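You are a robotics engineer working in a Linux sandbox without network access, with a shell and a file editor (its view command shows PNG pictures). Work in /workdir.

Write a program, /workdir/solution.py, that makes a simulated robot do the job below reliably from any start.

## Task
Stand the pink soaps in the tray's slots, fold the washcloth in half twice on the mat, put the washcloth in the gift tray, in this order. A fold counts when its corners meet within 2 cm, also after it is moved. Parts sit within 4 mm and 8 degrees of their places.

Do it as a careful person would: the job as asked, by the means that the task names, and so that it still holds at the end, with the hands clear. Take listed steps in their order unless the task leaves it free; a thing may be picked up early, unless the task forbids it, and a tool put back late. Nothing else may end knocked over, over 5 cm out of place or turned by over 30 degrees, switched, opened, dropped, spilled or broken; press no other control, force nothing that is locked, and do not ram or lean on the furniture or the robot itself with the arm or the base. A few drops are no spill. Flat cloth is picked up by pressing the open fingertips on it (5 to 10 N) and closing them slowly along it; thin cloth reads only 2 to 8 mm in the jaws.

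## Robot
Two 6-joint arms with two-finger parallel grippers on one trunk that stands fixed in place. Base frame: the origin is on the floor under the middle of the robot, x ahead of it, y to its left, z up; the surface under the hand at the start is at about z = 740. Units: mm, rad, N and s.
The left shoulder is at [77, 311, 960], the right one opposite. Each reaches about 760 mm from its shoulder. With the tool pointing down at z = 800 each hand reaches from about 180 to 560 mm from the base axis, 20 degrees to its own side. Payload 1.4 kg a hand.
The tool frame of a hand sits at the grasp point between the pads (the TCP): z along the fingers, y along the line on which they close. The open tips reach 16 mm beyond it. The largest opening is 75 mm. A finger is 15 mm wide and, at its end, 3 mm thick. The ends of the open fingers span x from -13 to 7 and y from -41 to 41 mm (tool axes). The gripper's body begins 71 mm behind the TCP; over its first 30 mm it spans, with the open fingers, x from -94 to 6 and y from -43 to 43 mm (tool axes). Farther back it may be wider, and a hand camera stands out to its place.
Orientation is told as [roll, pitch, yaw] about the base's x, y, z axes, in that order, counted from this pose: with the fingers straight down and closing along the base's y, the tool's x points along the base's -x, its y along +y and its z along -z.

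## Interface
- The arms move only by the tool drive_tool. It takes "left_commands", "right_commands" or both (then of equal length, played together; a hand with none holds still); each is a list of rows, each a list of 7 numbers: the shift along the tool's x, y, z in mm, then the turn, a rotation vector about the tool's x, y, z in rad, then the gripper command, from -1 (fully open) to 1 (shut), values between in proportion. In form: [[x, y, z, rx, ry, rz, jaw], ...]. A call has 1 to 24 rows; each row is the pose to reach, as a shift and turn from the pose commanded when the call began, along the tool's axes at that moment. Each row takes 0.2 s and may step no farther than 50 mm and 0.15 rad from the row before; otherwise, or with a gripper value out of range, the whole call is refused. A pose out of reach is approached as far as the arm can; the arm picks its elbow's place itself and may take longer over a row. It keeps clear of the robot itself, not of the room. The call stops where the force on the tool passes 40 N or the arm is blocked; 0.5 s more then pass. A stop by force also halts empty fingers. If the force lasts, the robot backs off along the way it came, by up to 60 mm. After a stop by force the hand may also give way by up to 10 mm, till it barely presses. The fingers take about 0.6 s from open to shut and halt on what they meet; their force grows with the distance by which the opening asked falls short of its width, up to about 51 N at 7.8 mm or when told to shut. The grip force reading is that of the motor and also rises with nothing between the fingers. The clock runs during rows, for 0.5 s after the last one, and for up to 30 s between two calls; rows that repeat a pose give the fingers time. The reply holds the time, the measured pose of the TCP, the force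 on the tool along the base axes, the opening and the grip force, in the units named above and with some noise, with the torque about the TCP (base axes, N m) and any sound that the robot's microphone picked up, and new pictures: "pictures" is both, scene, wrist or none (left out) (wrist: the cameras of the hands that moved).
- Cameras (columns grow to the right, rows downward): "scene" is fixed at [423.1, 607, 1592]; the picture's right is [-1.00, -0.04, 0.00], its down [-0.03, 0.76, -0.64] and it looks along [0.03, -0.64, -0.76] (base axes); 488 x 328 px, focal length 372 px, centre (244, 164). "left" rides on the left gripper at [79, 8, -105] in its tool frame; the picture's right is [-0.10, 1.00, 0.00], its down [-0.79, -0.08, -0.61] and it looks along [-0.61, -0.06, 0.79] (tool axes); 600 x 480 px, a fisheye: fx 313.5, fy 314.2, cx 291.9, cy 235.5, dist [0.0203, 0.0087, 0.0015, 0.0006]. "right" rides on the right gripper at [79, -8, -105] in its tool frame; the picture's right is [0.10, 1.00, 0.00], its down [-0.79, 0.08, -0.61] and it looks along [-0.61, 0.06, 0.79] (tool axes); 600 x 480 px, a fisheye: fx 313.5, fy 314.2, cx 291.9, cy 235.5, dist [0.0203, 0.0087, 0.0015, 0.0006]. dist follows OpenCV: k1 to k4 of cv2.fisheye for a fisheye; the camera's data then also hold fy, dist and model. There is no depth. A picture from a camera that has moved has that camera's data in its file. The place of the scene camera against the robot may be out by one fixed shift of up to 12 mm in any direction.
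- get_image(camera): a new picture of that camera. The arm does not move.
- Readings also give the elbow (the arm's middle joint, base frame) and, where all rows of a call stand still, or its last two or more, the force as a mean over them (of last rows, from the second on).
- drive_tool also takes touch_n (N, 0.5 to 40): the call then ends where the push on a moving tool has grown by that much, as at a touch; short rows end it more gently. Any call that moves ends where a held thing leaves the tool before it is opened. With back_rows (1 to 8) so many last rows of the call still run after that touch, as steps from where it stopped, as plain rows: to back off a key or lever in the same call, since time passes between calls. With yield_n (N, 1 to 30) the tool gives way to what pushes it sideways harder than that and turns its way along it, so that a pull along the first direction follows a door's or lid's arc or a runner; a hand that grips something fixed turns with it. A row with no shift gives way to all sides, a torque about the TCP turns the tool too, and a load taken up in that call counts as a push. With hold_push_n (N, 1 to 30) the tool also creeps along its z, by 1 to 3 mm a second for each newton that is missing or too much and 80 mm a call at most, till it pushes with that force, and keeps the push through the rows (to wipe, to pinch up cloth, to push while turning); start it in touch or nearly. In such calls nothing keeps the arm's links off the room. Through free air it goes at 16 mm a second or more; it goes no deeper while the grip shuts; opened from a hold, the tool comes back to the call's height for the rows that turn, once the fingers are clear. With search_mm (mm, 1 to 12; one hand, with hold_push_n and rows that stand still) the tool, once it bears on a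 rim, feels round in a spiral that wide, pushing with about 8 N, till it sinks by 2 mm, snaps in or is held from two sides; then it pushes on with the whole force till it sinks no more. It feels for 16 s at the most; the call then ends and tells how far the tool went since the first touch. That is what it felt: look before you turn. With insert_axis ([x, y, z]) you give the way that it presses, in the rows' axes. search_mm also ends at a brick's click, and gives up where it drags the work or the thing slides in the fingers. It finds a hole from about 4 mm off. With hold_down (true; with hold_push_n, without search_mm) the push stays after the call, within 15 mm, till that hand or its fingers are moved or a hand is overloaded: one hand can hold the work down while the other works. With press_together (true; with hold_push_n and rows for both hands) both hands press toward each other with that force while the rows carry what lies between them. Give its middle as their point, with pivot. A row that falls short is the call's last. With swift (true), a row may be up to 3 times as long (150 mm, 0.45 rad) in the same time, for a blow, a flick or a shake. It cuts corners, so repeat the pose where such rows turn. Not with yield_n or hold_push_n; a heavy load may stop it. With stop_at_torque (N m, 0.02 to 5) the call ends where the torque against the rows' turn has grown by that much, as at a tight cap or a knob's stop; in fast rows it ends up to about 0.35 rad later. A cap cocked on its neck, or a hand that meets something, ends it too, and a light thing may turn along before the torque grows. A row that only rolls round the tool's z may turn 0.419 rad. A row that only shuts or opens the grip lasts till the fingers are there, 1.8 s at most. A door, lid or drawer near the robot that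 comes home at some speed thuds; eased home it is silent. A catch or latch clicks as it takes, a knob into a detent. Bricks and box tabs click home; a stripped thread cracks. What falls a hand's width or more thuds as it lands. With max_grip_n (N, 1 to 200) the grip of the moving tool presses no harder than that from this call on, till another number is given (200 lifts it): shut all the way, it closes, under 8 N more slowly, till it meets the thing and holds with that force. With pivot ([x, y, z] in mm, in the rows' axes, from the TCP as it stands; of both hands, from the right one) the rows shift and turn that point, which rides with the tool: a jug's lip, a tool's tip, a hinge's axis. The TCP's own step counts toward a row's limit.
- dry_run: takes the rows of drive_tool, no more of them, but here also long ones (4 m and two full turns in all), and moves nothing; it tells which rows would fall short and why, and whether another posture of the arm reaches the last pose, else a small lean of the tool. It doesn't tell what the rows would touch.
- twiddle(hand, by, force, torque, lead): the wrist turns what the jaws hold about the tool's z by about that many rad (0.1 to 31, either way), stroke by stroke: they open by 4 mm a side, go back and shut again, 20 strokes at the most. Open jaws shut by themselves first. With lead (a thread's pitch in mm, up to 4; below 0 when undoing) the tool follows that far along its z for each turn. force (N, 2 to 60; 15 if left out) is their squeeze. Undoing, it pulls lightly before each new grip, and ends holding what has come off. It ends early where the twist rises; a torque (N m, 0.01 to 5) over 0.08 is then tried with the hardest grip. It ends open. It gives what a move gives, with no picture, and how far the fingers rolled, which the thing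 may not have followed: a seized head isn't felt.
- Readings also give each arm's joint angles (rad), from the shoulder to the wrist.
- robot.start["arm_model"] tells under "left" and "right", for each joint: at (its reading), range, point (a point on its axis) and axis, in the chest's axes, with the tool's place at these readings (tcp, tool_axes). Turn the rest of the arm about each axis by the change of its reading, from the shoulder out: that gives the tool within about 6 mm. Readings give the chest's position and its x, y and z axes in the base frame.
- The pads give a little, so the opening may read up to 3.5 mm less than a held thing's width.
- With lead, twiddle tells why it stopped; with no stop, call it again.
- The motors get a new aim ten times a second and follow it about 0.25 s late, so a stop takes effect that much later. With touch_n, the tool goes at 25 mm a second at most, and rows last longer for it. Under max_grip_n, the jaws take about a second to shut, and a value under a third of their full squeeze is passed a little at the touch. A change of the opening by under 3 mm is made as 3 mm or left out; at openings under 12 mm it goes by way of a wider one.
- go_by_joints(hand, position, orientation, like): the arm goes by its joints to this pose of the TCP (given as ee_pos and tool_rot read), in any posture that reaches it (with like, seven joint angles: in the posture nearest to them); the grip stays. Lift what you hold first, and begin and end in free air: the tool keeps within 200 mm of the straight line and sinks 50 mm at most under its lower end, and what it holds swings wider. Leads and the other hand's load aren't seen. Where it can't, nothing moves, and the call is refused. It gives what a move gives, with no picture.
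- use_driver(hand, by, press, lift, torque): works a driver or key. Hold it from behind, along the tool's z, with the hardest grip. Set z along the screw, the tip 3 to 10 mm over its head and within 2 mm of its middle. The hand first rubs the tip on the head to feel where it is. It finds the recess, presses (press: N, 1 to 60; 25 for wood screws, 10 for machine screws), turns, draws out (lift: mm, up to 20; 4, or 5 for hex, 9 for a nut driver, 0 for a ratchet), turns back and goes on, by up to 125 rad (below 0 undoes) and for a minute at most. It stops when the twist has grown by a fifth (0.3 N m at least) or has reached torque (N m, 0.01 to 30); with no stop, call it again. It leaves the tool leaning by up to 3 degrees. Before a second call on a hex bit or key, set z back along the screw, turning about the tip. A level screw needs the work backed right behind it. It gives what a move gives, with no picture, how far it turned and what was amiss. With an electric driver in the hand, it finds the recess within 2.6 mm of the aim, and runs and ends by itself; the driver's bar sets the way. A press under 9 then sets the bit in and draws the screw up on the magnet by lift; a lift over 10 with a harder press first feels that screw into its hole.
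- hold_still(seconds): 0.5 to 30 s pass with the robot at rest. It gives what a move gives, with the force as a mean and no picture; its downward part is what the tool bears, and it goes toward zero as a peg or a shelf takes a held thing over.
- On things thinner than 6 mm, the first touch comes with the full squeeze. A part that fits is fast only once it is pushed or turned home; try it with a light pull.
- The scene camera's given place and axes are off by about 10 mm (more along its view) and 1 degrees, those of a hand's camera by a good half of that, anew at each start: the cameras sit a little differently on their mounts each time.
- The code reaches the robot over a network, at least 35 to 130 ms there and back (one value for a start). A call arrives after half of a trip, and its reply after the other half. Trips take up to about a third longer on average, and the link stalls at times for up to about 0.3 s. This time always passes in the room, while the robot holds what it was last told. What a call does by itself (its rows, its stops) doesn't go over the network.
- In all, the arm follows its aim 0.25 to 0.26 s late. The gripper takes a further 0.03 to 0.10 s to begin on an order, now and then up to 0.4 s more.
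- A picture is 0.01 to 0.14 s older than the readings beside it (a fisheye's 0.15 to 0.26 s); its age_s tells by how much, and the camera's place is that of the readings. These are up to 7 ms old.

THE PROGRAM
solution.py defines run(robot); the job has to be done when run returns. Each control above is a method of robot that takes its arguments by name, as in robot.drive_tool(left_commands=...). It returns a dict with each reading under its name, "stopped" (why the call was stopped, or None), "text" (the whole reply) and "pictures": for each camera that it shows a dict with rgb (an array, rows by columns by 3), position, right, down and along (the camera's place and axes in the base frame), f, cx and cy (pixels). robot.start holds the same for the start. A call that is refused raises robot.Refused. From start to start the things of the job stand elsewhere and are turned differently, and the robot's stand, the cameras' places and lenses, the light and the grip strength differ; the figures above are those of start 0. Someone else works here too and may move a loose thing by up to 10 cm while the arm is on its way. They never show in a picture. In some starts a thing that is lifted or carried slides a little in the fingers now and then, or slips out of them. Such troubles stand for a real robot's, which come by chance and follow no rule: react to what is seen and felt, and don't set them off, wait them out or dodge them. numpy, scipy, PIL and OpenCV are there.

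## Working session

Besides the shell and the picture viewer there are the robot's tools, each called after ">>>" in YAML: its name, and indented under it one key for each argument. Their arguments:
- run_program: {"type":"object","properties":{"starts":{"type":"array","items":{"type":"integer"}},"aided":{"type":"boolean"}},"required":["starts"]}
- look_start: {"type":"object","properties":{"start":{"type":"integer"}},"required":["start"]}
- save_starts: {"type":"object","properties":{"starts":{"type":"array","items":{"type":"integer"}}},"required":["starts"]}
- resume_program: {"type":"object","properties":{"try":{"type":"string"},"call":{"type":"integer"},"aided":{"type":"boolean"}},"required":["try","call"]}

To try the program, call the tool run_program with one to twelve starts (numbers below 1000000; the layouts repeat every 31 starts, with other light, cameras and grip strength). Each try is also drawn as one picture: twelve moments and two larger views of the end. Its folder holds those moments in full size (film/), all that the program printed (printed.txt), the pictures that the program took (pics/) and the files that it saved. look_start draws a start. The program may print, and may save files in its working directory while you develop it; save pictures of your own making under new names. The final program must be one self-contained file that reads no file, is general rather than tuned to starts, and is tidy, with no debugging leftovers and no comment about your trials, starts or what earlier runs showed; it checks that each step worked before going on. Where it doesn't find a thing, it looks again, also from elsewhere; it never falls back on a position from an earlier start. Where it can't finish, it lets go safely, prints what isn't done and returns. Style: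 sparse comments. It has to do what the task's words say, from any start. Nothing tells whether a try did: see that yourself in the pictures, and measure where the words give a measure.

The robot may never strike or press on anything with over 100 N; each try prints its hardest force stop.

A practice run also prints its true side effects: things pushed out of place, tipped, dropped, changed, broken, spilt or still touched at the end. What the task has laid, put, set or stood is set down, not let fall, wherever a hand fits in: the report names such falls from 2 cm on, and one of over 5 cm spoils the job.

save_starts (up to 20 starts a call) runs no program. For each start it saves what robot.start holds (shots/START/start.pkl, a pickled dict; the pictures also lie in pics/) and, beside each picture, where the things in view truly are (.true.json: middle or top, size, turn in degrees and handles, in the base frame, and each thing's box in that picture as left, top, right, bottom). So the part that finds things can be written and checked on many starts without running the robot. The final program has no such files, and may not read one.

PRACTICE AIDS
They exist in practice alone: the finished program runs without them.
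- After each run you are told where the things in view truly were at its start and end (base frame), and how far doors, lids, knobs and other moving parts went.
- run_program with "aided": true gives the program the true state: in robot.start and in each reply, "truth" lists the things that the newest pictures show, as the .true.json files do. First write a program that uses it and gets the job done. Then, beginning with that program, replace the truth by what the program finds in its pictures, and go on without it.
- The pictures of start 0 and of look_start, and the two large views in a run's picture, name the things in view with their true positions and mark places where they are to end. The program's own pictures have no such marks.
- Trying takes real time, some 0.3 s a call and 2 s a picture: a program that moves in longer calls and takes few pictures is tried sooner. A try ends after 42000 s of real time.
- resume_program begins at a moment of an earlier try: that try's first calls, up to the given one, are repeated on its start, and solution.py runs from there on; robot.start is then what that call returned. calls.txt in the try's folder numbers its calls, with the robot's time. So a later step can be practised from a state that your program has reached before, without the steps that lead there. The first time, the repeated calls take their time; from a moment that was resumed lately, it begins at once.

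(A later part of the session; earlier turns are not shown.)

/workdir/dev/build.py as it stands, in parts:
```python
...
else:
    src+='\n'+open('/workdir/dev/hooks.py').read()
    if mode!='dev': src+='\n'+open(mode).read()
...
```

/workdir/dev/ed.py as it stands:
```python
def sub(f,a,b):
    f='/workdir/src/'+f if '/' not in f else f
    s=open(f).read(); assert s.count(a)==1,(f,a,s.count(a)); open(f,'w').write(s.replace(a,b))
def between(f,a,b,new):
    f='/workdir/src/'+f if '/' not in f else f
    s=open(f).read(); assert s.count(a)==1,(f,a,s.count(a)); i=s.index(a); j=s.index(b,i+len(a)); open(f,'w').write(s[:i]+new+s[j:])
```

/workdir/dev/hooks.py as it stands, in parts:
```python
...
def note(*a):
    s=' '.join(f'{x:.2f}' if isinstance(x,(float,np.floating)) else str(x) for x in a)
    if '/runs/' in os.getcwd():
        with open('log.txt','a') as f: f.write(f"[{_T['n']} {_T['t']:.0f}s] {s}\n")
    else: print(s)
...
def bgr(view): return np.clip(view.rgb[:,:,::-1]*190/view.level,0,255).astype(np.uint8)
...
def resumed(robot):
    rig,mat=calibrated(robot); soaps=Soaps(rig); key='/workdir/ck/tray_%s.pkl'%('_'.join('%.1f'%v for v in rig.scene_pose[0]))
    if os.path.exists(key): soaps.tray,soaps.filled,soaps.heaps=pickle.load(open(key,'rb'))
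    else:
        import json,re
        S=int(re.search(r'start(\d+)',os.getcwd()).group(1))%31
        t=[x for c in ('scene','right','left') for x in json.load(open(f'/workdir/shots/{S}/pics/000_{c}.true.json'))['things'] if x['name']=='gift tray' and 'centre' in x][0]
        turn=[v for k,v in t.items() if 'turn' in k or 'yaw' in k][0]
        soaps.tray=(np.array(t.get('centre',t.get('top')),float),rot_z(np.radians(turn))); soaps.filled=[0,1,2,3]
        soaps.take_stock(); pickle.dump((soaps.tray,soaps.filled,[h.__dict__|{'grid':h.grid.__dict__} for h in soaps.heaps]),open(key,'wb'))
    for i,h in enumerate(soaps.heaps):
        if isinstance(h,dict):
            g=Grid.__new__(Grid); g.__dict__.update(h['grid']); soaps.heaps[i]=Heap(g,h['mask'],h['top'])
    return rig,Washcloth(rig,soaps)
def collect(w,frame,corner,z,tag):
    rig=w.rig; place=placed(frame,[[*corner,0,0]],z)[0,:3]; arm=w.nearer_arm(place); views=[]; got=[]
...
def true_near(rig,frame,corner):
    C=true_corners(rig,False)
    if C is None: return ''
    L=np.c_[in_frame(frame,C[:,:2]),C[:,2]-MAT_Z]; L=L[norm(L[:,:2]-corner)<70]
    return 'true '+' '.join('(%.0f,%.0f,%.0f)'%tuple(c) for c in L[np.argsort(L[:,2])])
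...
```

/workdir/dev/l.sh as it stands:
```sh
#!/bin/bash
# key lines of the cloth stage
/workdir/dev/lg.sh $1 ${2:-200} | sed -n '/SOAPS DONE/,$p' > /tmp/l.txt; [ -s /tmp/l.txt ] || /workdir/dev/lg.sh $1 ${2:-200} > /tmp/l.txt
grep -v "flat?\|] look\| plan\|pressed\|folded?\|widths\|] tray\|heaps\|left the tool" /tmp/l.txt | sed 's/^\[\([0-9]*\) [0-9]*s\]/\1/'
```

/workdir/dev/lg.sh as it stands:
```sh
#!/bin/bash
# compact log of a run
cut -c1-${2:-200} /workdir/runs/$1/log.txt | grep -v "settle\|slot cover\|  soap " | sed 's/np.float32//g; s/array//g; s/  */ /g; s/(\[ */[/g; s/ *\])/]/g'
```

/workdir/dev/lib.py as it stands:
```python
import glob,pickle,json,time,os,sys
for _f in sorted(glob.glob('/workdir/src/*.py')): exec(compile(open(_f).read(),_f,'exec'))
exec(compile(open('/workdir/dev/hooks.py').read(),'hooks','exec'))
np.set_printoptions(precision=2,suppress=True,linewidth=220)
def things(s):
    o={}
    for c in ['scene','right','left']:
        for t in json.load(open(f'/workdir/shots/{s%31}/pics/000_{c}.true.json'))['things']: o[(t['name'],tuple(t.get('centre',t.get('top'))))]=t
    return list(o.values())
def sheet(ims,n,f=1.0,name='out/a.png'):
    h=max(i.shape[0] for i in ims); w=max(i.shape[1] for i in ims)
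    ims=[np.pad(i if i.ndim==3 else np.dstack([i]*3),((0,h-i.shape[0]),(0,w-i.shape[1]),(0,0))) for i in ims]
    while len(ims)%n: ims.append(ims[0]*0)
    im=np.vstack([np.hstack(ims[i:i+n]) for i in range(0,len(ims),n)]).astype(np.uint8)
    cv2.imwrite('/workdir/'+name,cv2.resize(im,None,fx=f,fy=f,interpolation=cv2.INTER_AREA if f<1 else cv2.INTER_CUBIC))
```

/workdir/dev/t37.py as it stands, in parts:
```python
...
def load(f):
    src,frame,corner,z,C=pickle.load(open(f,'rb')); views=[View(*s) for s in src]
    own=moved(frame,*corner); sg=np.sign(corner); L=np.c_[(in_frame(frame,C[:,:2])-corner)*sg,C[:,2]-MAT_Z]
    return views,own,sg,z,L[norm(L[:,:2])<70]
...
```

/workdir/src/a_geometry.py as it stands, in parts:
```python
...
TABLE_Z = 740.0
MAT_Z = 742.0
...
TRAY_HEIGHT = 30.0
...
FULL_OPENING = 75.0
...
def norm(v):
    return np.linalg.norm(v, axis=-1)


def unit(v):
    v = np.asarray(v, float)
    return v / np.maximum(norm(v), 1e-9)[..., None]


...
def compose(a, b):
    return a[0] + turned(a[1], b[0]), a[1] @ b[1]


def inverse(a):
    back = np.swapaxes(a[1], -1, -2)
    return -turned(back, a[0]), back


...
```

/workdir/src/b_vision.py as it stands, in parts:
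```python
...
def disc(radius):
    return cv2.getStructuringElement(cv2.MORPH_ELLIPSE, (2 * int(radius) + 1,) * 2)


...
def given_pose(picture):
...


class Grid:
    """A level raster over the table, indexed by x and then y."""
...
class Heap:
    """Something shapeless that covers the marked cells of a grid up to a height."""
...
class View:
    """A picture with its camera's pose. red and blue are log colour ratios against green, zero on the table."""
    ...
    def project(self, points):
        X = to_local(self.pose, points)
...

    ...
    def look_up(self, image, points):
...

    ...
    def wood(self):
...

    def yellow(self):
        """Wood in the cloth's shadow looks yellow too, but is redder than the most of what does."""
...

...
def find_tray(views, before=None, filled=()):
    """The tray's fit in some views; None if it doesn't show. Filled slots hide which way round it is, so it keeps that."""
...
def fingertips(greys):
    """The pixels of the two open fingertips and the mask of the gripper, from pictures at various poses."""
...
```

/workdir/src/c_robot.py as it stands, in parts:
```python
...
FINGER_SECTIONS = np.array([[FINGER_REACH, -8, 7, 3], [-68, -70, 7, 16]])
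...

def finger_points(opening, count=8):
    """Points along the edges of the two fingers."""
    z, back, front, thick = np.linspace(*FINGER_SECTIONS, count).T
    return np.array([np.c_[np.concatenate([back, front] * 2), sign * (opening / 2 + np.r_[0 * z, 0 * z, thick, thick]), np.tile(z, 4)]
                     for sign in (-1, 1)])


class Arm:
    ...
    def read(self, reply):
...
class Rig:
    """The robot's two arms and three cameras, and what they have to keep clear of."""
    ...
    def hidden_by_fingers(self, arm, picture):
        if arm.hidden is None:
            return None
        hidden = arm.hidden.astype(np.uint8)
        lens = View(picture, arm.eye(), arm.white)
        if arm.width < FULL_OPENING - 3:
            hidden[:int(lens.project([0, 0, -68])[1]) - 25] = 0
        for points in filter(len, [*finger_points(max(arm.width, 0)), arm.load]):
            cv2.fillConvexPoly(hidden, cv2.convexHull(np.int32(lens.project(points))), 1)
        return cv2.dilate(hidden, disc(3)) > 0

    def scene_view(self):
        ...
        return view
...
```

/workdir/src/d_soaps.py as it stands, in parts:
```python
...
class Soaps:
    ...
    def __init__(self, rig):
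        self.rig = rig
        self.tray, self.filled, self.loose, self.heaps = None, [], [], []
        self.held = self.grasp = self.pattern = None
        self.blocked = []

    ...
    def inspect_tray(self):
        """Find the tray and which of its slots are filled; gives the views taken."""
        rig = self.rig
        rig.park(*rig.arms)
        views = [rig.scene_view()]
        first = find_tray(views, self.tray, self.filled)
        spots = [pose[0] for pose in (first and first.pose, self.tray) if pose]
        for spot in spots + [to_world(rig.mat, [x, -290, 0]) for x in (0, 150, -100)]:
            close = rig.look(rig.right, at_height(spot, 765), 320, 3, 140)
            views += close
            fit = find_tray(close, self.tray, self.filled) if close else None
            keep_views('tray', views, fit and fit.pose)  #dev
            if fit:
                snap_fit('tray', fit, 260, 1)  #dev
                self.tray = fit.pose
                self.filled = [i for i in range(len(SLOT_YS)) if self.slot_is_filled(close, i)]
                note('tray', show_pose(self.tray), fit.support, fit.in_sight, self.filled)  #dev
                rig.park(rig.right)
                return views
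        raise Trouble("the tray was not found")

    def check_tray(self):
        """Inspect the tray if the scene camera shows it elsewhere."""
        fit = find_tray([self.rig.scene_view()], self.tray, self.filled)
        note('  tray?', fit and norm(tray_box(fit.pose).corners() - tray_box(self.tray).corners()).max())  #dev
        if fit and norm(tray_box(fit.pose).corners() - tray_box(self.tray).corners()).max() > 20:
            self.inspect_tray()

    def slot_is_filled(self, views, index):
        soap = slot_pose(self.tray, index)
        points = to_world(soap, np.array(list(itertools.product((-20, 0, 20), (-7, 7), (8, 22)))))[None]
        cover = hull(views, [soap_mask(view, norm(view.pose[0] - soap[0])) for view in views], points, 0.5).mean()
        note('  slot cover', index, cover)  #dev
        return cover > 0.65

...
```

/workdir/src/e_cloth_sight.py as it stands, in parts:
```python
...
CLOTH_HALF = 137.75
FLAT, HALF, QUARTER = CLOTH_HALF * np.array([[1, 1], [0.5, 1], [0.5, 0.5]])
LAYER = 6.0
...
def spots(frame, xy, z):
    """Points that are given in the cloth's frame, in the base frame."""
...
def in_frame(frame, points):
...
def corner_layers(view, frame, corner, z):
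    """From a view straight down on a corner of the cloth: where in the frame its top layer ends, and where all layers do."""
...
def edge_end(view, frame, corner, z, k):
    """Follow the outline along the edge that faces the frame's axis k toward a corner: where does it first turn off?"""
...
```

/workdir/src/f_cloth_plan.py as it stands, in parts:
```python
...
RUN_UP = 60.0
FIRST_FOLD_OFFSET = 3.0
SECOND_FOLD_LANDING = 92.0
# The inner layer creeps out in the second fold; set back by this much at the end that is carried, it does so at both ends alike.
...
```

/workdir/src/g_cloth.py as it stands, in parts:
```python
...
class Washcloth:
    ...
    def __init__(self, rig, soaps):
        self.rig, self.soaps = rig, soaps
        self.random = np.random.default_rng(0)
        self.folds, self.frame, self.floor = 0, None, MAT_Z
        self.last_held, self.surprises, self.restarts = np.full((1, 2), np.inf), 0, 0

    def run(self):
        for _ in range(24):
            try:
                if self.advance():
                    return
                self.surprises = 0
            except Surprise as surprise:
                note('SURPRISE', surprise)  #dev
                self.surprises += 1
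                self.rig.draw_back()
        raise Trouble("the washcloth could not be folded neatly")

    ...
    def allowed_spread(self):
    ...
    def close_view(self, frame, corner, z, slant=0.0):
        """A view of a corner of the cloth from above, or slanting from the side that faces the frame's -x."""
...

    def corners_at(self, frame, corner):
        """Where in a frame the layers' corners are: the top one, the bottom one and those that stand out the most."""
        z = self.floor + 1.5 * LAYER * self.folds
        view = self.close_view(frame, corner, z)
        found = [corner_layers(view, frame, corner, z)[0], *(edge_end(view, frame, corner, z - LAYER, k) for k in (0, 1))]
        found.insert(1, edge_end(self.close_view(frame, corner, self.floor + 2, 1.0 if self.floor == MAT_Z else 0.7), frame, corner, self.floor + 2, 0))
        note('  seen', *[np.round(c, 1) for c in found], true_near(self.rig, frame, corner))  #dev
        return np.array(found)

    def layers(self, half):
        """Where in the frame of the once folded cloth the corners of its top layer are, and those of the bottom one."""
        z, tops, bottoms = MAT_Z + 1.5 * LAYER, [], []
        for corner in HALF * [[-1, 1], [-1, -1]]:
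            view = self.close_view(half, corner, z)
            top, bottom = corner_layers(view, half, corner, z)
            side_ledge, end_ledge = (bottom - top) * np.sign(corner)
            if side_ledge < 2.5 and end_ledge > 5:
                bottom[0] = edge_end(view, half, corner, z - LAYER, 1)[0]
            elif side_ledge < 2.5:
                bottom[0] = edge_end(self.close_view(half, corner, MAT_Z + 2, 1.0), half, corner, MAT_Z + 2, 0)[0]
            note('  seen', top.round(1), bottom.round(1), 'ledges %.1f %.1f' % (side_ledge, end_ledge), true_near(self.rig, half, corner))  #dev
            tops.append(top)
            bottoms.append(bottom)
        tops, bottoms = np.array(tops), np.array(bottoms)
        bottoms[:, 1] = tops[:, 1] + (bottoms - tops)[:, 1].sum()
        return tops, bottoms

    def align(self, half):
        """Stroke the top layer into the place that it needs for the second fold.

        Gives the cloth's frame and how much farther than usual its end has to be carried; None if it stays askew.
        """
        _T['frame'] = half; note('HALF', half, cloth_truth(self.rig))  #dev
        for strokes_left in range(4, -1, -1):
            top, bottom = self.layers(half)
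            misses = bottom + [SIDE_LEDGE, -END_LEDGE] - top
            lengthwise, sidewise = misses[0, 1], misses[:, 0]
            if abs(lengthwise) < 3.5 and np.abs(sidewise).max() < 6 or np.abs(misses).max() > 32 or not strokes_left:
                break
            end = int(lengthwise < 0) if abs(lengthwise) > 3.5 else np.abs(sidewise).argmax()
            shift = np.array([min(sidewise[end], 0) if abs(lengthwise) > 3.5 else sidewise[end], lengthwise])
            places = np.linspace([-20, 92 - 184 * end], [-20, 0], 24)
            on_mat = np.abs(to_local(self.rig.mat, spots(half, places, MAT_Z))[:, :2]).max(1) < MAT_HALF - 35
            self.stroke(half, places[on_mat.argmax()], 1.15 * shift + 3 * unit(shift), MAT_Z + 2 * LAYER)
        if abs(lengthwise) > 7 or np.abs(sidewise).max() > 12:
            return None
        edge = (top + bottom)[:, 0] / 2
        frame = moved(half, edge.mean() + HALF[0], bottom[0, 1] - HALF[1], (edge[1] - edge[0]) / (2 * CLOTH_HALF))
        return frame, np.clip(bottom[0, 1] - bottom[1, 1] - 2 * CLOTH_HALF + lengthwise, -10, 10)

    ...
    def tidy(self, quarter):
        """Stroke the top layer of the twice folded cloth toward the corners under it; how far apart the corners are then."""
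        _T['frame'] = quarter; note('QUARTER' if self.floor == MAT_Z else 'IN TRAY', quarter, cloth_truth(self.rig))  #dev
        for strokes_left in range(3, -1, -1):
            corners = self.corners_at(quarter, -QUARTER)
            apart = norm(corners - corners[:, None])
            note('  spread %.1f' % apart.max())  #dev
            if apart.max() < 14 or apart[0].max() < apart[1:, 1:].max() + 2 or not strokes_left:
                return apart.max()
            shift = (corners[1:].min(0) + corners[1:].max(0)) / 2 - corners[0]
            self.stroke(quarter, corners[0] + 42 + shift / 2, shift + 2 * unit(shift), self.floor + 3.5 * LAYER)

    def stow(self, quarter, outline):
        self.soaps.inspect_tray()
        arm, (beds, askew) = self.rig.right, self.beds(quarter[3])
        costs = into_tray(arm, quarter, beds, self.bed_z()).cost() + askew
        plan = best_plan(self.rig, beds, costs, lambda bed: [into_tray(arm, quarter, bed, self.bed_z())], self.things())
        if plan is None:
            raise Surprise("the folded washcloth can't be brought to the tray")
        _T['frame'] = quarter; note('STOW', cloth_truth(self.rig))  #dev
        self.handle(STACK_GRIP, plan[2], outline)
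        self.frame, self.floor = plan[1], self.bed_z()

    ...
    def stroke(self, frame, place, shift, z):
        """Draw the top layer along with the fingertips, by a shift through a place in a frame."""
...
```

View /workdir/out/a.png

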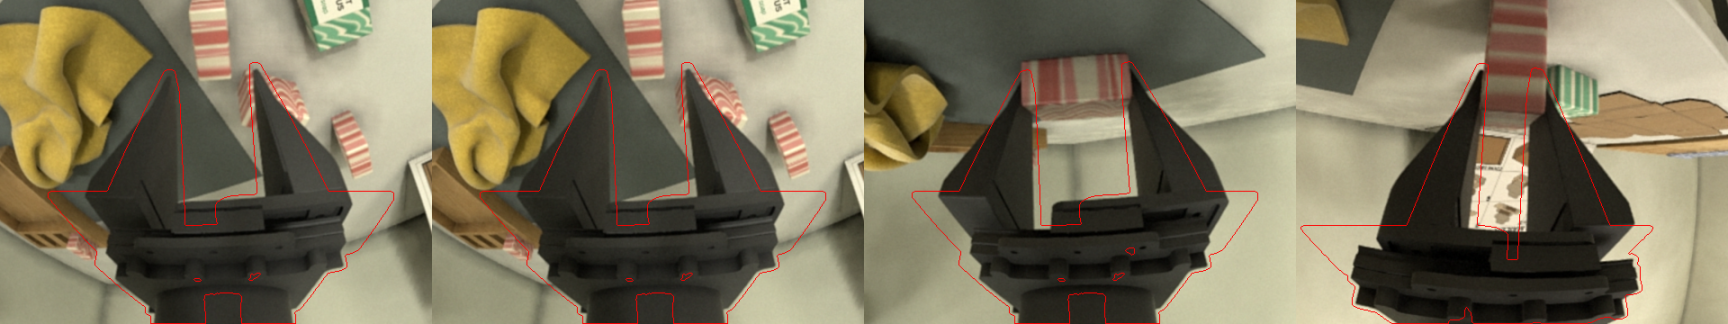

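```bash
cd /workdir; cat dev/ed.py; cat > /tmp/e.py <<'E'
exec(open('/workdir/dev/ed.py').read())
sub('c_robot.py','''def finger_points(opening, count=8):
    """Points along the edges of the two fingers."""
    z, back, front, thick = np.linspace(*FINGER_SECTIONS, count).T
''','''def finger_points(opening, bulk=1.0):
    """Points along the edges of the two fingers."""
    z, back, front, thick = np.linspace(*FINGER_SECTIONS, 8).T * [[1], [1], [1], [bulk]]
''')
sub('c_robot.py','''        if arm.width < FULL_OPENING - 3:
            hidden[:int(lens.project([0, 0, -68])[1]) - 25] = 0
        for points in filter(len, [*finger_points(max(arm.width, 0)), arm.load]):
''','''        if arm.width < FULL_OPENING - 3:
            hidden[:int(lens.project([0, 0, -68])[1]) - 25] = 0
            cv2.fillConvexPoly(hidden, cv2.convexHull(cv2.findNonZero(hidden)), 1)
        for points in filter(len, [*finger_points(max(arm.width, 0), 1.8), arm.load]):
''')
E
python3 /tmp/e.py; grep -n "finger_points" src/*.py
cat > dev/t50.py <<'E'
exec(open('/workdir/dev/lib.py').read())
class R: pass
ims=[]
for run in ('053_start9','053_start12'):
  tours={n:pickle.load(open(glob.glob(f'runs/{run}/k*tour_{n}.pkl')[0],'rb')) for n in ('left','right')}
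  fs=sorted(glob.glob(f'runs/{run}/k*closed*.pkl'))
  for f in fs[:2]+fs[-2:]:
    d=pickle.load(open(f,'rb')); pic,pose,white,hid=d[0][0]; v=View(*d[0][0]); im=bgr(v).copy()
    eye=compose(inverse(d[1]),pose); name='left' if eye[0][1]>0 else 'right'
    views=[View(p,given_pose(p)) for p,_,_ in tours[name]]
    tips,g=fingertips([w.grey/w.level for w in views])
    a=R(); a.hidden=cv2.dilate(g.astype(np.uint8),disc(2))>0; a.eye=lambda:eye; a.white=white; a.load=np.zeros((0,3))
    a.width=53 if abs(d[3][1][:,1]@[1,0,0])>0.7 else 23
    m=Rig.hidden_by_fingers(None,a,pic)
    c,_=cv2.findContours(np.uint8(m),cv2.RETR_LIST,cv2.CHAIN_APPROX_NONE); cv2.drawContours(im,c,-1,(0,0,255),1); ims.append(im[120:,60:540])
sheet(ims,4,0.9)
E
python3 dev/t50.py
```

```text
def sub(f,a,b):
    f='/workdir/src/'+f if '/' not in f else f
    s=open(f).read(); assert s.count(a)==1,(f,a,s.count(a)); open(f,'w').write(s.replace(a,b))
def between(f,a,b,new):
    f='/workdir/src/'+f if '/' not in f else f
    s=open(f).read(); assert s.count(a)==1,(f,a,s.count(a)); i=s.index(a); j=s.index(b,i+len(a)); open(f,'w').write(s[:i]+new+s[j:])
src/c_robot.py:22:def finger_points(opening, bulk=1.0):
src/c_robot.py:103:        fingers = finger_points(self.width if opening is None else opening).reshape(-1, 3)
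src/c_robot.py:370:        for points in filter(len, [*finger_points(max(arm.width, 0), 1.8), arm.load]):
```

View /workdir/out/a.png

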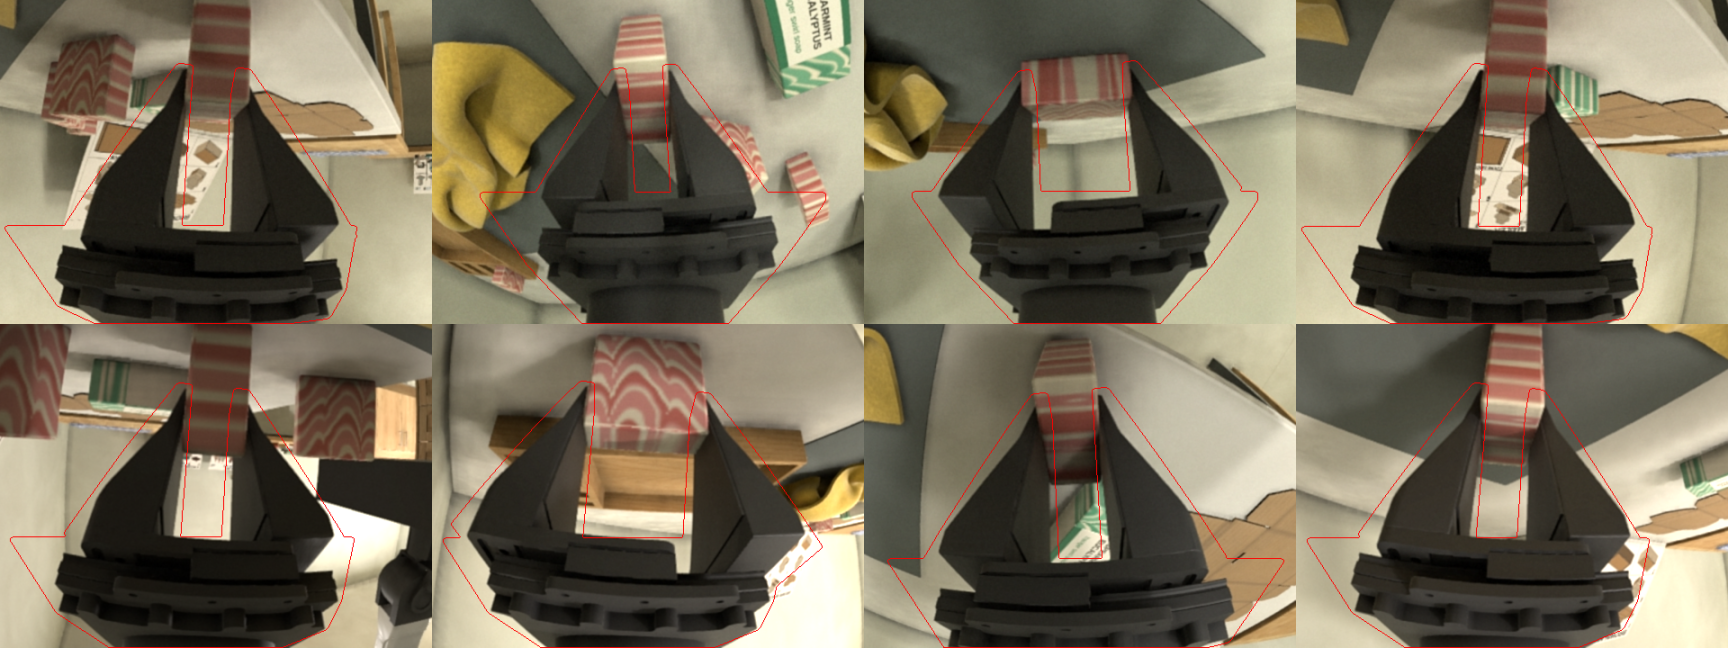

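```bash
cd /workdir; for s in 6 9; do echo "== $s"; dev/l.sh 053_start$s 190 | tac | sed '/FOLD 1/q' | tac; done
```

```text
== 6
261 FOLD 1 -1.00 C (136,136,8) (135,-136,8) (-139,-136,3) (-137,140,1) span 388
282 shut (6.6, [-4.77, -0.47]) (7.3, [-4.26, 0.29]) C (118,140,8) (117,-134,9) (-127,-138,3) (-127,140,2) span 370
286 led (3.5, [-1. , -1.23, 3.4]) (4.0, [-5.83, -0.39, 2.48]) C (-132,102,3) (-149,-174,3) (-151,-177,8) (-136,99,10) span 280
298 HALF [405.88 -89.86 0. -1. ] C (-62,-141,3) (-64,135,3) (-65,139,8) (-66,-138,9) span 280
304 seen [-67.5 140.1] [-62.9 140.1] ledges -0.0 0.0 true (-64,135,3) (-65,139,8)
311 seen [ -69.3 -138.2] [ -63.9 -139.5] ledges -0.0 1.3 true (-62,-141,3) (-66,-138,9)
321 stroked [-20. -92.] [ 0. -17.] short [ 1.2 -2.09] z 6.76 [ -7.6 -10.1 3.1] C (-62,-141,3) (-64,135,3) (-67,133,8) (-65,-143,9) span 278
328 seen [-68.8 133.1] [-63.4 136.9] ledges -0.0 3.8 true (-64,135,3) (-67,132,8)
335 seen [ -65.7 -143.7] [ -63.1 -143.7] ledges -0.0 -0.0 true (-62,-141,3) (-65,-145,8)
345 stroked [-20. -92.] [ 0. -11.] short [ 1.04 -1.46] z 6.20 [-3.8 -6.4 2.8] C (-62,-141,3) (-64,135,3) (-69,123,8) (-63,-153,4) span 288
349 seen [-71. 125.1] [-65.9 137.4] ledges -0.0 12.3 true (-64,135,3) (-69,123,8)
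356 seen [ -64.5 -153.4] [ -63.6 -153.4] ledges -0.0 -0.0 true (-62,-141,3) (-63,-153,3)
366 stroked [-20. 92.] [11. 2.] short [ 4.85 -0.27] z 6.74 [-7.3 -0.5 4.5] C (-62,-141,3) (-64,135,3) (-64,126,9) (-64,-151,5) span 286
370 seen [-68.8 125.3] [-67.9 136.2] ledges -0.0 10.9 true (-64,135,3) (-65,126,9)
377 seen [ -68. -152.5] [ -63.1 -152.5] ledges -0.0 -0.0 true (-62,-141,3) (-64,-151,5)
386 stroked [-20. -92.] [11. -0.] short [4.42 1.83] z 6.70 [-6.7 2.5 3.8] C (-62,-141,3) (-64,135,3) (-66,126,8) (-63,-151,5) span 286
391 seen [-66.5 127. ] [-64.9 137.6] ledges -0.0 10.7 true (-64,135,3) (-66,126,8)
398 seen [ -66.5 -150.4] [ -62.4 -150.4] ledges -0.0 -0.0 true (-62,-141,3) (-63,-151,5)
399 FOLD 2 [409.69 -89.73 -0. -1. ] 1.50 C (-67,-140,3) (-68,136,3) (-70,127,8) (-68,-150,5) span 286
406 shut (6.6, [6.71, 3.63]) C (-67,-140,3) (-36,126,3) (-44,123,28) (-68,-148,7) span 276
409 led (6.6, [1.03, -0.87, 1.74]) C (-67,-140,3) (-40,-57,25) (-60,-100,70) (-68,-148,6) span 95
421 QUARTER [406.62 -17.76 -0.04 -1. ] C (-66,-66,3) (-65,-57,26) (-67,-66,19) (-68,-74,7) span 17
428 seen [-64.5 -57. ] [-66.4 -73.6] [-69.6 -72.6] [-69.4 -72.9] true (-66,-66,3) (-68,-74,7) (-67,-66,19) (-65,-57,26)
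428 spread 16.7
438 stroked [-24. -23.] [ -4. -18.] short [ 1.1 -0.95] z 15.37 [-5. -7.3 1.7] C (-66,-66,3) (-67,-70,29) (-68,-79,22) (-67,-84,3) span 18
446 seen [-68.2 -74.2] [-66.9 -82.6] [-69.4 -83.9] [-69.1 -84.1] true (-66,-66,3) (-66,-84,3) (-67,-80,19) (-68,-71,26)
446 spread 10.0
457 STOW C (-66,-66,3) (-68,-71,26) (-67,-80,19) (-66,-84,3) span 18
464 shut (11.0, [-2.67, 12.2]) C (-58,-47,21) (-59,-51,46) (-55,-57,31) (-51,-61,16) span 16
468 led (9.9, [0.06, 1.33, 8.36]) C (147,308,28) (144,310,57) (146,306,45) (157,300,26) span 17
479 IN TRAY [ 583.41 -385.15 5.75 -1. ] C (-56,-60,8) (-71,-60,28) (-71,-60,21) (-69,-66,8) span 15
485 seen [-70.8 -59.6] [-64.1 -66.4] [-68.6 -67.4] [-68.6 -67.4] true (-56,-60,8) (-69,-66,8) (-71,-60,21) (-71,-60,28)
485 spread 9.5
486 CLOTH DONE C (-56,-60,8) (-71,-60,28) (-71,-60,21) (-69,-66,8) span 15
== 9
577 FOLD 1 1.00 C (-135,139,2) (-138,-134,6) (137,-135,9) (132,137,13) span 387
598 shut (3.8, [-0.22, -1.62]) (6.8, [-0.61, 0.79]) C (-120,141,2) (-128,-133,6) (119,-137,8) (115,137,12) span 367
602 led (3.8, [-8.13, 2.11, 3.95]) (3.5, [-7.04, 4.02, 2.41]) C (12,88,5) (-164,-125,10) (-160,-132,2) (17,83,1) span 279
614 HALF [442.42 60.5 5.46 1. ] C (-65,136,5) (-60,-139,10) (-51,-141,2) (-58,137,1) span 278
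622 seen [-64.3 137. ] [-63.1 137. ] ledges -0.0 0.0 true (-58,137,1) (-65,136,5)
629 seen [ -60. -140.9] [ -52.6 -141.3] ledges -0.0 0.4 true (-51,-141,2) (-60,-139,10)
638 stroked [-20. -92.] [ 0. -16.] short [ 0.01 -1.47] z 7.07 [ 4.9 -1.1 0.1] C (-67,131,5) (-59,-144,9) (-51,-143,2) (-58,135,2) span 280
645 seen [-66.9 132.3] [-64.4 133.4] ledges -0.0 1.1 true (-58,135,1) (-67,131,5)
652 seen [ -57.8 -145.1] [ -53.6 -145.1] ledges -0.0 -0.0 true (-51,-143,2) (-59,-144,8)
661 stroked [-20. -92.] [ 0. -14.] short [ 0.13 -0.36] z 6.97 [ 5.3 -1. 0.7] C (-72,121,4) (-58,-153,6) (-51,-143,2) (-58,135,2) span 289
665 seen [-73.1 121.5] [-60.4 133.5] ledges -0.0 12.0 true (-58,135,2) (-72,121,3)
672 seen [ -57.5 -156.5] [ -53.4 -156.5] ledges -0.0 -0.0 true (-51,-143,1) (-58,-153,6)
682 stroked [-20. 92.] [20. 1.] short [4.99 2.08] z 6.42 [-7.8 4.5 4.1] C (-65,119,8) (-60,-151,7) (-51,-143,1) (-58,135,2) span 286
686 seen [-67.6 122.2] [-59.1 133.7] ledges 0.2 11.5 true (-58,135,2) (-65,121,7)
693 seen [ -58.3 -150.4] [ -55.4 -150.4] ledges -0.0 -0.0 true (-51,-143,1) (-59,-150,7)
703 stroked [-20. 92.] [15. 1.] short [5.47 1.63] z 6.60 [-7.7 4.6 4.2] C (-59,120,10) (-60,-149,8) (-51,-143,1) (-57,134,3) span 283
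707 seen [-54.1 126.9] [-59.8 135.8] ledges 5.7 8.9 true (-57,134,2) (-55,125,9)
714 seen [ -59.3 -146.6] [ -54.1 -146.6] ledges -0.0 -0.0 true (-51,-143,1) (-60,-146,8)
715 FOLD 2 [449.25 50.4 5.47 1. ] -4.01 C (-67,127,9) (-73,-144,8) (-63,-141,1) (-69,136,2) span 280
724 shut (7.5, [2.03, 2.03]) C (-54,126,19) (-74,-140,8) (-63,-141,2) (-50,133,3) span 274
727 led (7.2, [2.94, -1.76, 5.45]) C (-58,-67,42) (-73,-140,8) (-63,-141,2) (-46,-51,28) span 93
740 QUARTER [391.56 3.54 5.51 1. ] C (-54,-78,18) (-71,-63,9) (-61,-64,2) (-59,-64,30) span 23
746 seen [-55.6 -66.5] [-67.6 -62.6] [-71.1 -64.1] [-52.6 -79.9] true (-61,-64,2) (-71,-63,9) (-54,-78,18) (-59,-64,30)
746 spread 24.3
746 TROUBLE would unfold
```

```bash
cd /workdir; for s in 11 12; do echo "== $s"; dev/l.sh 053_start$s 190 | tac | sed '/FOLD 1/q' | tac; done
```

```text
== 11
269 FOLD 1 1.00 C (-136,136,1) (-138,-140,4) (137,-134,7) (135,139,1) span 390
281 shut (3.4, [2.88, -1.1]) (6.6, [1.1, 2.4]) C (-123,138,1) (-125,-138,4) (121,-138,7) (120,137,1) span 369
285 led (3.4, [-5.83, 2.53, 4.6]) (3.5, [-1.17, 1.16, 2.77]) C (-55,-37,9) (38,-299,12) (40,-297,3) (-50,-33,4) span 279
298 HALF [406.34 -6.52 5.52 1. ] C (-67,137,9) (-67,-141,12) (-63,-139,3) (-62,138,4) span 279
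305 seen [-68. 137.7] [-59.9 138.5] ledges -0.0 0.8 true (-62,138,4) (-67,137,9)
312 seen [ -68.5 -140.7] [ -61.4 -140.7] ledges -0.0 -0.0 true (-63,-139,3) (-67,-141,12)
320 stroked [-20. -92.] [ 0. -15.] short [-0.06 -0.42] z 7.36 [ 3.2 1.8 -0.4] C (-69,132,8) (-67,-146,11) (-63,-139,3) (-62,138,6) span 285
325 seen [-67.7 132.4] [-59.1 138.9] ledges -0.3 6.5 true (-62,138,6) (-69,132,8)
332 seen [ -67.9 -145.5] [ -60.4 -145.5] ledges -0.0 -0.0 true (-63,-139,3) (-67,-146,11)
340 stroked [-20. -92.] [ 0. -8.] short [-0.07 -1.37] z 7.30 [ 3.3 2.1 -0.6] C (-70,128,7) (-65,-151,11) (-63,-139,3) (-62,138,6) span 289
345 seen [-68.6 128. ] [-59.4 137.8] ledges -0.0 9.8 true (-62,138,6) (-70,128,7)
352 seen [ -67. -148.7] [ -59.4 -148.7] ledges -0.0 -0.0 true (-63,-139,3) (-66,-150,11)
362 stroked [-20. 92.] [16. -2.] short [4.04 1.66] z 6.26 [-9.5 6.5 4.5] C (-63,126,9) (-66,-149,11) (-63,-139,3) (-61,138,6) span 286
366 seen [-62.6 128.2] [-59.1 139.7] ledges -0.0 11.5 true (-62,138,6) (-64,126,9)
373 seen [ -68. -148.5] [ -60.6 -148.5] ledges -0.0 -0.0 true (-63,-139,3) (-66,-149,11)
381 stroked [-20. -92.] [14. 1.] short [0.47 0.96] z 7.23 [-3.8 -0.6 2.3] C (-65,126,9) (-56,-147,11) (-62,-138,3) (-62,138,6) span 286
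386 seen [-64.2 127.1] [-59.1 138.5] ledges -0.0 11.4 true (-62,138,6) (-66,126,9)
390 seen [ -58.3 -148.2] [ -62.5 -148.2] ledges 4.1 -0.0 true (-62,-138,3) (-56,-149,11)
391 FOLD 2 [412.5 -11.41 5.52 1. ] 0.18 C (-73,125,9) (-65,-149,11) (-71,-138,3) (-69,138,6) span 287
398 shut (6.9, [-0.2 , -8.11]) C (-45,120,32) (-67,-147,11) (-71,-138,3) (-37,126,3) span 275
401 led (6.7, [0.15, 1.19, 2.3]) C (-55,-77,66) (-67,-148,11) (-71,-138,3) (-42,-54,30) span 97
413 QUARTER [359.14 -56.58 5.53 1. ] C (-63,-68,18) (-60,-78,11) (-64,-69,3) (-61,-60,23) span 18
419 seen [-65.2 -60.2] [-64.6 -65.1] [-64.9 -70.9] [-61.9 -79.1] true (-64,-69,3) (-60,-78,11) (-63,-68,18) (-61,-60,23)
419 spread 19.2
428 stroked [-22. -24.] [ 2. -14.] short [ 0.69 -0.91] z 16.28 [2.6 3.8 0.5] C (-61,-72,21) (-60,-78,12) (-64,-69,3) (-59,-70,27) span 10
435 seen [-61.4 -66.5] [-62.1 -66.1] [-60.1 -76.1] [-59.9 -76.1] true (-64,-69,3) (-60,-78,11) (-62,-72,18) (-61,-68,24)
435 spread 10.2
446 STOW C (-62,-72,18) (-60,-78,11) (-64,-69,3) (-61,-68,24) span 10
453 shut (12.0, [-8.2 , -8.08]) C (-50,-55,20) (-40,-56,10) (-46,-62,3) (-54,-46,36) span 18
457 led (11.2, [6.26, 1.22, 12.33]) C (256,51,32) (260,60,16) (260,55,8) (246,49,45) span 18
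468 IN TRAY [ 622.26 -146.88 0.14 1. ] C (-68,-61,19) (-63,-61,13) (-64,-65,8) (-66,-60,25) span 5
474 seen [-66.1 -62.9] [-64.6 -65.4] [-65.6 -65.9] [-64.6 -66.4] true (-64,-65,8) (-63,-61,13) (-68,-61,19) (-66,-60,25)
474 spread 3.8
475 CLOTH DONE C (-68,-61,19) (-63,-61,13) (-64,-65,8) (-66,-60,25) span 5
== 12
353 FOLD 1 1.00 C (136,134,11) (141,-134,5) (-134,-137,3) (-136,140,4) span 391
373 shut (3.7, [1.76, -2.03]) (7.5, [-0.65, 1.84]) C (115,136,12) (122,-135,5) (-119,-138,3) (-121,138,4) span 366
377 led (3.7, [-10.19, 4.49, 2.57]) (5.8, [-5.18, 3.98, 0.66]) C (29,70,3) (-156,-136,6) (-156,-143,9) (18,75,10) span 282
389 HALF [405.82 41.49 5.56 1. ] C (-52,142,3) (-67,-133,7) (-63,-138,9) (-64,140,9) span 281
397 seen [-64.6 139.1] [-57.9 141.4] ledges -0.0 2.4 true (-52,142,3) (-64,140,9)
401 seen [ -63.1 -139.8] [ -66.2 -139.8] ledges 3.1 -0.0 true (-67,-133,7) (-63,-138,9)
410 stroked [-20. -92.] [ -2. -13.] short [-0.67 -0.79] z 8.72 [ 4.1 4.5 -0.2] C (-52,142,3) (-67,-134,7) (-64,-139,11) (-65,136,9) span 282
416 seen [-67.5 135. ] [-53.4 141.4] ledges -0.0 6.4 true (-52,142,3) (-65,136,9)
424 seen [ -64.5 -143.8] [ -68.1 -143.8] ledges 1.5 -0.0 true (-67,-134,6) (-64,-141,9)
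433 stroked [-20. -92.] [-3. -8.] short [-0.41 -1.86] z 8.34 [4.7 3.4 0.2] C (-52,142,3) (-68,-134,5) (-65,-142,9) (-67,132,10) span 284
438 seen [-67.6 132.8] [-52.4 142.8] ledges -0.0 10.1 true (-52,142,3) (-67,132,10)
445 seen [ -66.1 -144.9] [ -68.1 -144.9] ledges 0.6 -0.0 true (-68,-134,5) (-65,-142,9)
455 stroked [-20. 92.] [23. -1.] short [3.83 1.69] z 6.76 [-6.3 3.9 3.6] C (-50,142,3) (-68,-134,5) (-65,-142,9) (-51,129,13) span 284
459 seen [-52.2 128.5] [-50.4 140.1] ledges -0.1 11.6 true (-49,141,3) (-51,130,13)
466 seen [ -66.5 -142. ] [ -68.4 -142. ] ledges 0.3 -0.0 true (-68,-134,5) (-65,-142,9)
467 FOLD 2 [414.51 36.97 5.5 1. ] -4.41 C (-67,135,3) (-70,-140,5) (-66,-148,9) (-68,124,13) span 283
475 shut (8.8, [2.08, 1.59]) C (-49,133,12) (-70,-140,6) (-68,-147,10) (-62,117,34) span 280
478 led (8.2, [2.79, -2.81, 1.79]) C (-50,-56,35) (-70,-140,6) (-68,-145,11) (-59,-100,61) span 90
490 QUARTER [365.36 -10.99 5.58 1. ] C (-63,-49,31) (-73,-67,5) (-73,-71,10) (-68,-59,17) span 24
496 seen [-62. -51.9] [-73.6 -65.4] [-73.1 -73.6] [-71.9 -74.9] true (-73,-67,5) (-73,-71,10) (-68,-59,17) (-63,-49,31)
496 spread 25.0
504 stroked [-25. -19.] [-12. -20.] short [-0.1 -0.31] z 17.44 [2.1 0. 0.3] C (-70,-62,35) (-73,-67,5) (-73,-76,9) (-73,-76,18) span 15
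511 seen [-70.3 -67.1] [-72.9 -67.1] [-71.4 -78.6] [-71.6 -78.6] true (-73,-67,4) (-73,-76,8) (-73,-76,15) (-73,-63,32)
511 spread 11.6
522 STOW C (-73,-63,32) (-73,-67,4) (-73,-76,8) (-73,-76,15) span 13
529 shut (12.6, [-6.79, -5.26]) C (-69,-3,57) (-54,-53,12) (-50,-60,11) (-54,-61,26) span 61
533 led (11.9, [-3.28, 1.61, 3.89]) C (149,-79,67) (147,-130,21) (148,-137,20) (147,-139,34) span 60
544 IN TRAY [ 464.27 -221.05 -1.01 1. ] C (-69,-59,37) (-69,-64,9) (-66,-77,10) (-69,-74,18) span 18
550 seen [-68.4 -63.2] [-66.1 -62.6] [-67.4 -77.9] [-64.6 -80.1] true (-69,-64,9) (-66,-77,10) (-69,-74,18) (-69,-59,37)
550 spread 17.6
550 TROUBLE would unfold
```

```bash
cd /workdir; cp -r src old/src_0111; cat > /tmp/e.py <<'E'
exec(open('/workdir/dev/ed.py').read())
between('d_soaps.py','    def check_tray(self):','    def slot_is_filled','''    def check_tray(self):
        """Inspect the tray if the scene camera shows wood in other places than it did."""
        views, points = (self.scene, self.rig.scene_view()), Grid(self.tray[0], 220, 4).points(TABLE_Z + TRAY_HEIGHT / 2)
        clear = np.all([view.look_up(view.open * view.lit * (1 - view.yellow()), points) > 0.9 for view in views], axis=0)
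        before, now = (view.look_up(view.wood(), points) for view in views)
        changed = ndimage.binary_opening(clear & (np.abs(now - before) > 0.7), iterations=1)
        note('  tray?', changed.sum(), (clear & (before > 0.5)).sum())  #dev
        if changed.sum() > 150:
            self.inspect_tray()

''')
sub('d_soaps.py','''        views = [rig.scene_view()]
        first = find_tray(views, self.tray, self.filled)''','''        self.scene = rig.scene_view()
        views = [self.scene]
        first = find_tray(views, self.tray, self.filled)''')
sub('d_soaps.py','self.held = self.grasp = self.pattern = None','self.held = self.grasp = self.pattern = self.scene = None')
sub('f_cloth_plan.py','FIRST_FOLD_OFFSET = 3.0','FIRST_FOLD_OFFSET = 6.5')
sub('f_cloth_plan.py','SECOND_FOLD_LANDING = 92.0','SECOND_FOLD_LANDING = 95.0')
sub('g_cloth.py','range(24)','range(40)')
sub('g_cloth.py','''        self.folds, self.frame, self.floor = 0, None, MAT_Z
''','''        self.folds, self.frame, self.floor, self.bottom_corner = 0, None, MAT_Z, None
''')
between('g_cloth.py','    def corners_at(self, frame, corner):','    def layers(','''    def corners_at(self, quarter):
        """Where in its frame the corners of the twice folded cloth are: the top one, the bottom one and those that stand out the most."""
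        z, corner = self.floor + 3 * LAYER, -QUARTER
        view = self.close_view(quarter, corner, z)
        bottom = in_frame(quarter, self.bottom_corner)
        if norm(bottom - corner) > 20:
            bottom = edge_end(self.close_view(quarter, corner, self.floor + 2, 0.7), quarter, corner, self.floor + 2, 0)
        found = [corner_layers(view, quarter, corner, z)[0], bottom, *(edge_end(view, quarter, corner, z - LAYER, k) for k in (0, 1))]
        note('  seen', *[np.round(c, 1) for c in found], true_near(self.rig, quarter, corner))  #dev
        return np.array(found)

''')
sub('g_cloth.py','''        tops, bottoms = np.array(tops), np.array(bottoms)
        bottoms[:, 1] = tops[:, 1] + (bottoms - tops)[:, 1].sum()
        return tops, bottoms
''','''        tops, bottoms = np.array(tops), np.array(bottoms)
        bottoms[:, 1] = tops[:, 1] + (bottoms - tops)[:, 1].sum()
        self.bottom_corner = spots(half, [bottoms[1, 0], bottoms[:, 1].mean() - CLOTH_HALF], MAT_Z)[:2]
        return tops, bottoms
''')
sub('g_cloth.py','np.abs(sidewise).max() < 6 or','np.abs(sidewise).max() < 8 or')
sub('g_cloth.py','return frame, np.clip(bottom[0, 1] - bottom[1, 1] - 2 * CLOTH_HALF + lengthwise, -10, 10)','return frame, lengthwise')
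between('g_cloth.py','        for strokes_left in range(3, -1, -1):','    def stow(','''        for strokes_left in range(3, -1, -1):
            corners = self.corners_at(quarter)
            spread = norm(corners - corners[:, None]).max()
            shift = np.array([corners[1:3, 0].mean(), corners[1, 1]]) - corners[0]
            note('  spread %.1f' % spread)  #dev
            if spread < (14 if self.floor == MAT_Z else self.allowed_spread()) or not 4 < norm(shift) < 35 or not strokes_left:
                return spread
            self.stroke(quarter, 30 * unit(shift) - 8, shift + 2 * unit(shift), self.floor + 3.5 * LAYER)

''')
E
python3 /tmp/e.py; grep -n "self.scene\b" src/d_soaps.py; sed -i 's/^    return rig,Washcloth(rig,soaps)\ndef collect/XX/' dev/hooks.py; python3 - <<'E'
exec(open('/workdir/dev/ed.py').read())
sub('/workdir/dev/hooks.py','''soaps.heaps[i]=Heap(g,h['mask'],h['top'])
''','''soaps.heaps[i]=Heap(g,h['mask'],h['top'])
    soaps.scene=rig.scene_view()
''')
E
cat dev/build.py; cat dev/t26.py; cat dev/off.py
```

```text
102:        self.held = self.grasp = self.pattern = self.scene = None
128:        self.scene = rig.scene_view()
129:        views = [self.scene]
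148:        views, points = (self.scene, self.rig.scene_view()), Grid(self.tray[0], 220, 4).points(TABLE_Z + TRAY_HEIGHT / 2)
import sys,glob,re
mode=sys.argv[1] if len(sys.argv)>1 else 'dev'
parts=[open(f).read() for f in sorted(glob.glob('/workdir/src/*.py'))]
src=''.join(parts)
if mode=='final':
    src='\n'.join(l for l in src.split('\n') if not l.rstrip().endswith('#dev')).rstrip()+'\n'
else:
    src+='\n'+open('/workdir/dev/hooks.py').read()
    if mode!='dev': src+='\n'+open(mode).read()
compile(src,'solution.py','exec'); open('/workdir/solution.py','w').write(src)
import symtable,builtins
top=symtable.symtable(src,'s','exec'); known={s.get_name() for s in top.get_symbols() if s.is_assigned() or s.is_imported() or s.is_namespace()}|set(dir(builtins)); used=set()
def walk(t):
    for s in t.get_symbols():
        if s.is_global() and s.is_referenced():
            used.add(s.get_name())
            if s.get_name() not in known: print('UNDEFINED',s.get_name(),'in',t.get_name(),t.get_lineno())
    for c in t.get_children(): walk(c)
walk(top)
attrs=set(re.findall(r'def (\w+)',src))|set(re.findall(r'\.(\w+)\b(?=[^\n(]*=)',src))|set(re.findall(r'__dict__|source',src))
for m in set(re.findall(r'\b(?:self|rig|arm|grip|outline|w)\.(\w+)',src))-attrs: print('ATTR?',m)
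if mode=='final':
    for n in sorted(set(re.findall(r'def (\w+)',src))|{k for k in known if k.isupper()}):
        if len(re.findall(r'\b'+n+r'\b',src))==1 and n not in ('run','__init__'): print('UNUSED',n)
exec(open('/workdir/dev/off.py').read())
V='-v' in sys.argv
if not V: note=lambda *a:None
for S in map(int,[a for a in sys.argv[1:] if a!='-v']):
    rig,w,cloth,T=setup(S); t=time.time()
    C=np.array(cloth['own_corners'])[:,:2]; mid=np.array(cloth.get('centre',cloth.get('top')))[:2]
    corners=[(at_height(C[i],MAT_Z),heading(mid-C[i]),0) for i in (3,2)]; O=type('O',(),{'centre':mid})
    def loc(f): return np.r_[to_local(rig.mat,at_height(f,0))[:2],np.degrees(wrap(f[2]-heading(rig.mat[1][:,0]))),f[3]].round().astype(int).tolist()
    fr,co=w.flat_places(); out=[S,'best',loc(fr[0]),round(co[0],1)]
    p=w.plan_spreading(corners,O,fr,co)
    if not p:
        p=w.plan_dragging(CORNER_GRIP,corners[0],O,fr[0,:2],200); out+=['DRAG',p and loc(p[1])]; flat=fr[0]
    else: flat=p[1][:4]; out+=['spread',loc(flat),round(p[0],1)]
    O.centre=flat[:2]
    ps=[w.plan_spreading([(spots(flat,FLAT*c,MAT_Z),heading(flat[:2]-spots(flat,FLAT*c,MAT_Z)[:2]),0) for c in cs],O,fr,co) for cs in ([(-1,1),(-1,-1)],[(1,1),(1,-1)])]
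    out+=['again',[p and (loc(p[1]),round(float(p[0]),1)) for p in ps]]
    if ps[0]: flat=ps[0][1][:4]
    p=w.plan_first_fold(flat); out+=['f1',p and (loc(p[1]),int(p[1][8]),round(float(p[0]),1))]
    if p:
        half=moved(p[1][:4],hand=p[1][8]); p=best_plan(rig,rig.arms,w.finishing_costs(half[None]).ravel(),lambda arm:[second_fold(arm,half)],w.things())
        out+=['f2',p and (p[1].name[0],round(float(p[0]),1)),'off',int(np.abs(to_local(rig.mat,placed(half,rim(HALF,300,0)[0])[:,:3])[:,:2]).max()-170)]
    print(*out,'%.0fs'%(time.time()-t),flush=True)
exec(open('/workdir/dev/lib.py').read())
class Rb:
    def __init__(s,S): s.start=pickle.load(open(f'/workdir/shots/{S}/start.pkl','rb'))
    def get_image(s,camera): return {'stopped':None,'text':'','pictures':s.start['pictures']}
def setup(S):
    rig=Rig(Rb(S)); T=things(S)
    mat=[t for t in T if t['name']=='mat'][0]; tray=[t for t in T if t['name']=='gift tray' and 'centre' in t][0]
    c=np.array(mat['top'],float); yaw=heading(c)+wrap(np.radians(mat['yaw'])-heading(c),np.pi/2)
    rig.mat=(at_height(c,MAT_Z),rot_z(yaw))
    soaps=Soaps(rig); soaps.tray=(at_height(tray['centre'],TABLE_Z),rot_z(np.radians(tray['yaw']))); soaps.filled=[0,1,2,3]
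    bar=[t for t in T if 'banded' in t['name']]
    soaps.heaps=[None]+[Box((np.array(b['centre'],float),rot_z(np.radians(b['yaw']))),np.array(b['size'])/2) for b in bar[:1]]
    for a in rig.arms: a.q=a.goal=rig.rest_joints(a)
    cloth=[t for t in T if t['name']=='washcloth'][0]
    return rig,Washcloth(rig,soaps),cloth,TTraceback (most recent call last):
  File "/tmp/e.py", line 20, in <module>
    sub('g_cloth.py','range(24)','range(40)')
    ~~~^^^^^^^^^^^^^^^^^^^^^^^^^^^^^^^^^^^^^^
  File "<string>", line 3, in sub
AssertionError: ('/workdir/src/g_cloth.py', 'range(24)', 2)
```

```bash
cd /workdir; python3 - <<'E'
s=open('/tmp/e.py').read()
i=s.index("sub('g_cloth.py','range(24)'")
s="exec(open('/workdir/dev/ed.py').read())\n"+s[i:].replace("'range(24)','range(40)'","'in range(24)','in range(40)'").replace("30 * unit(shift) - 8","10 * unit(shift) - 20")
exec(s)
E
python3 dev/build.py dev; (python3 dev/t26.py 4 8 & python3 dev/t26.py 21 22; wait) 2>&1
```

```text
21 best [20, 80, 75, 1] 4.1 DRAG [20, 80, 90, 1] again [([-20, 100, 75, 1], 8.7), None] f1 ([-3, 49, 60, 1], -1, 1.3) f2 ('r', 0.0) off 7 7s
4 best [20, 40, 60, 1] 2.5 DRAG [20, 40, 90, 1] again [([20, 40, 60, 1], 5.6), None] f1 None 9s
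22 best [0, 80, 75, 1] 2.7 DRAG [20, 100, 90, 1] again [([40, 100, 60, 1], 5.2), ([20, 120, 60, 1], 4.7)] f1 ([-3, 49, 60, 1], -1, 1.0) f2 ('r', 0.0) off 7 6s
8 best [0, 80, 75, 1] 2.7 DRAG [0, 80, 90, 1] again [([0, 80, 75, 1], 6.1), ([0, 80, 75, 1], 6.1)] f1 ([-3, 49, 60, 1], -1, 0.7) f2 ('r', 0.0) off 7 7s
```

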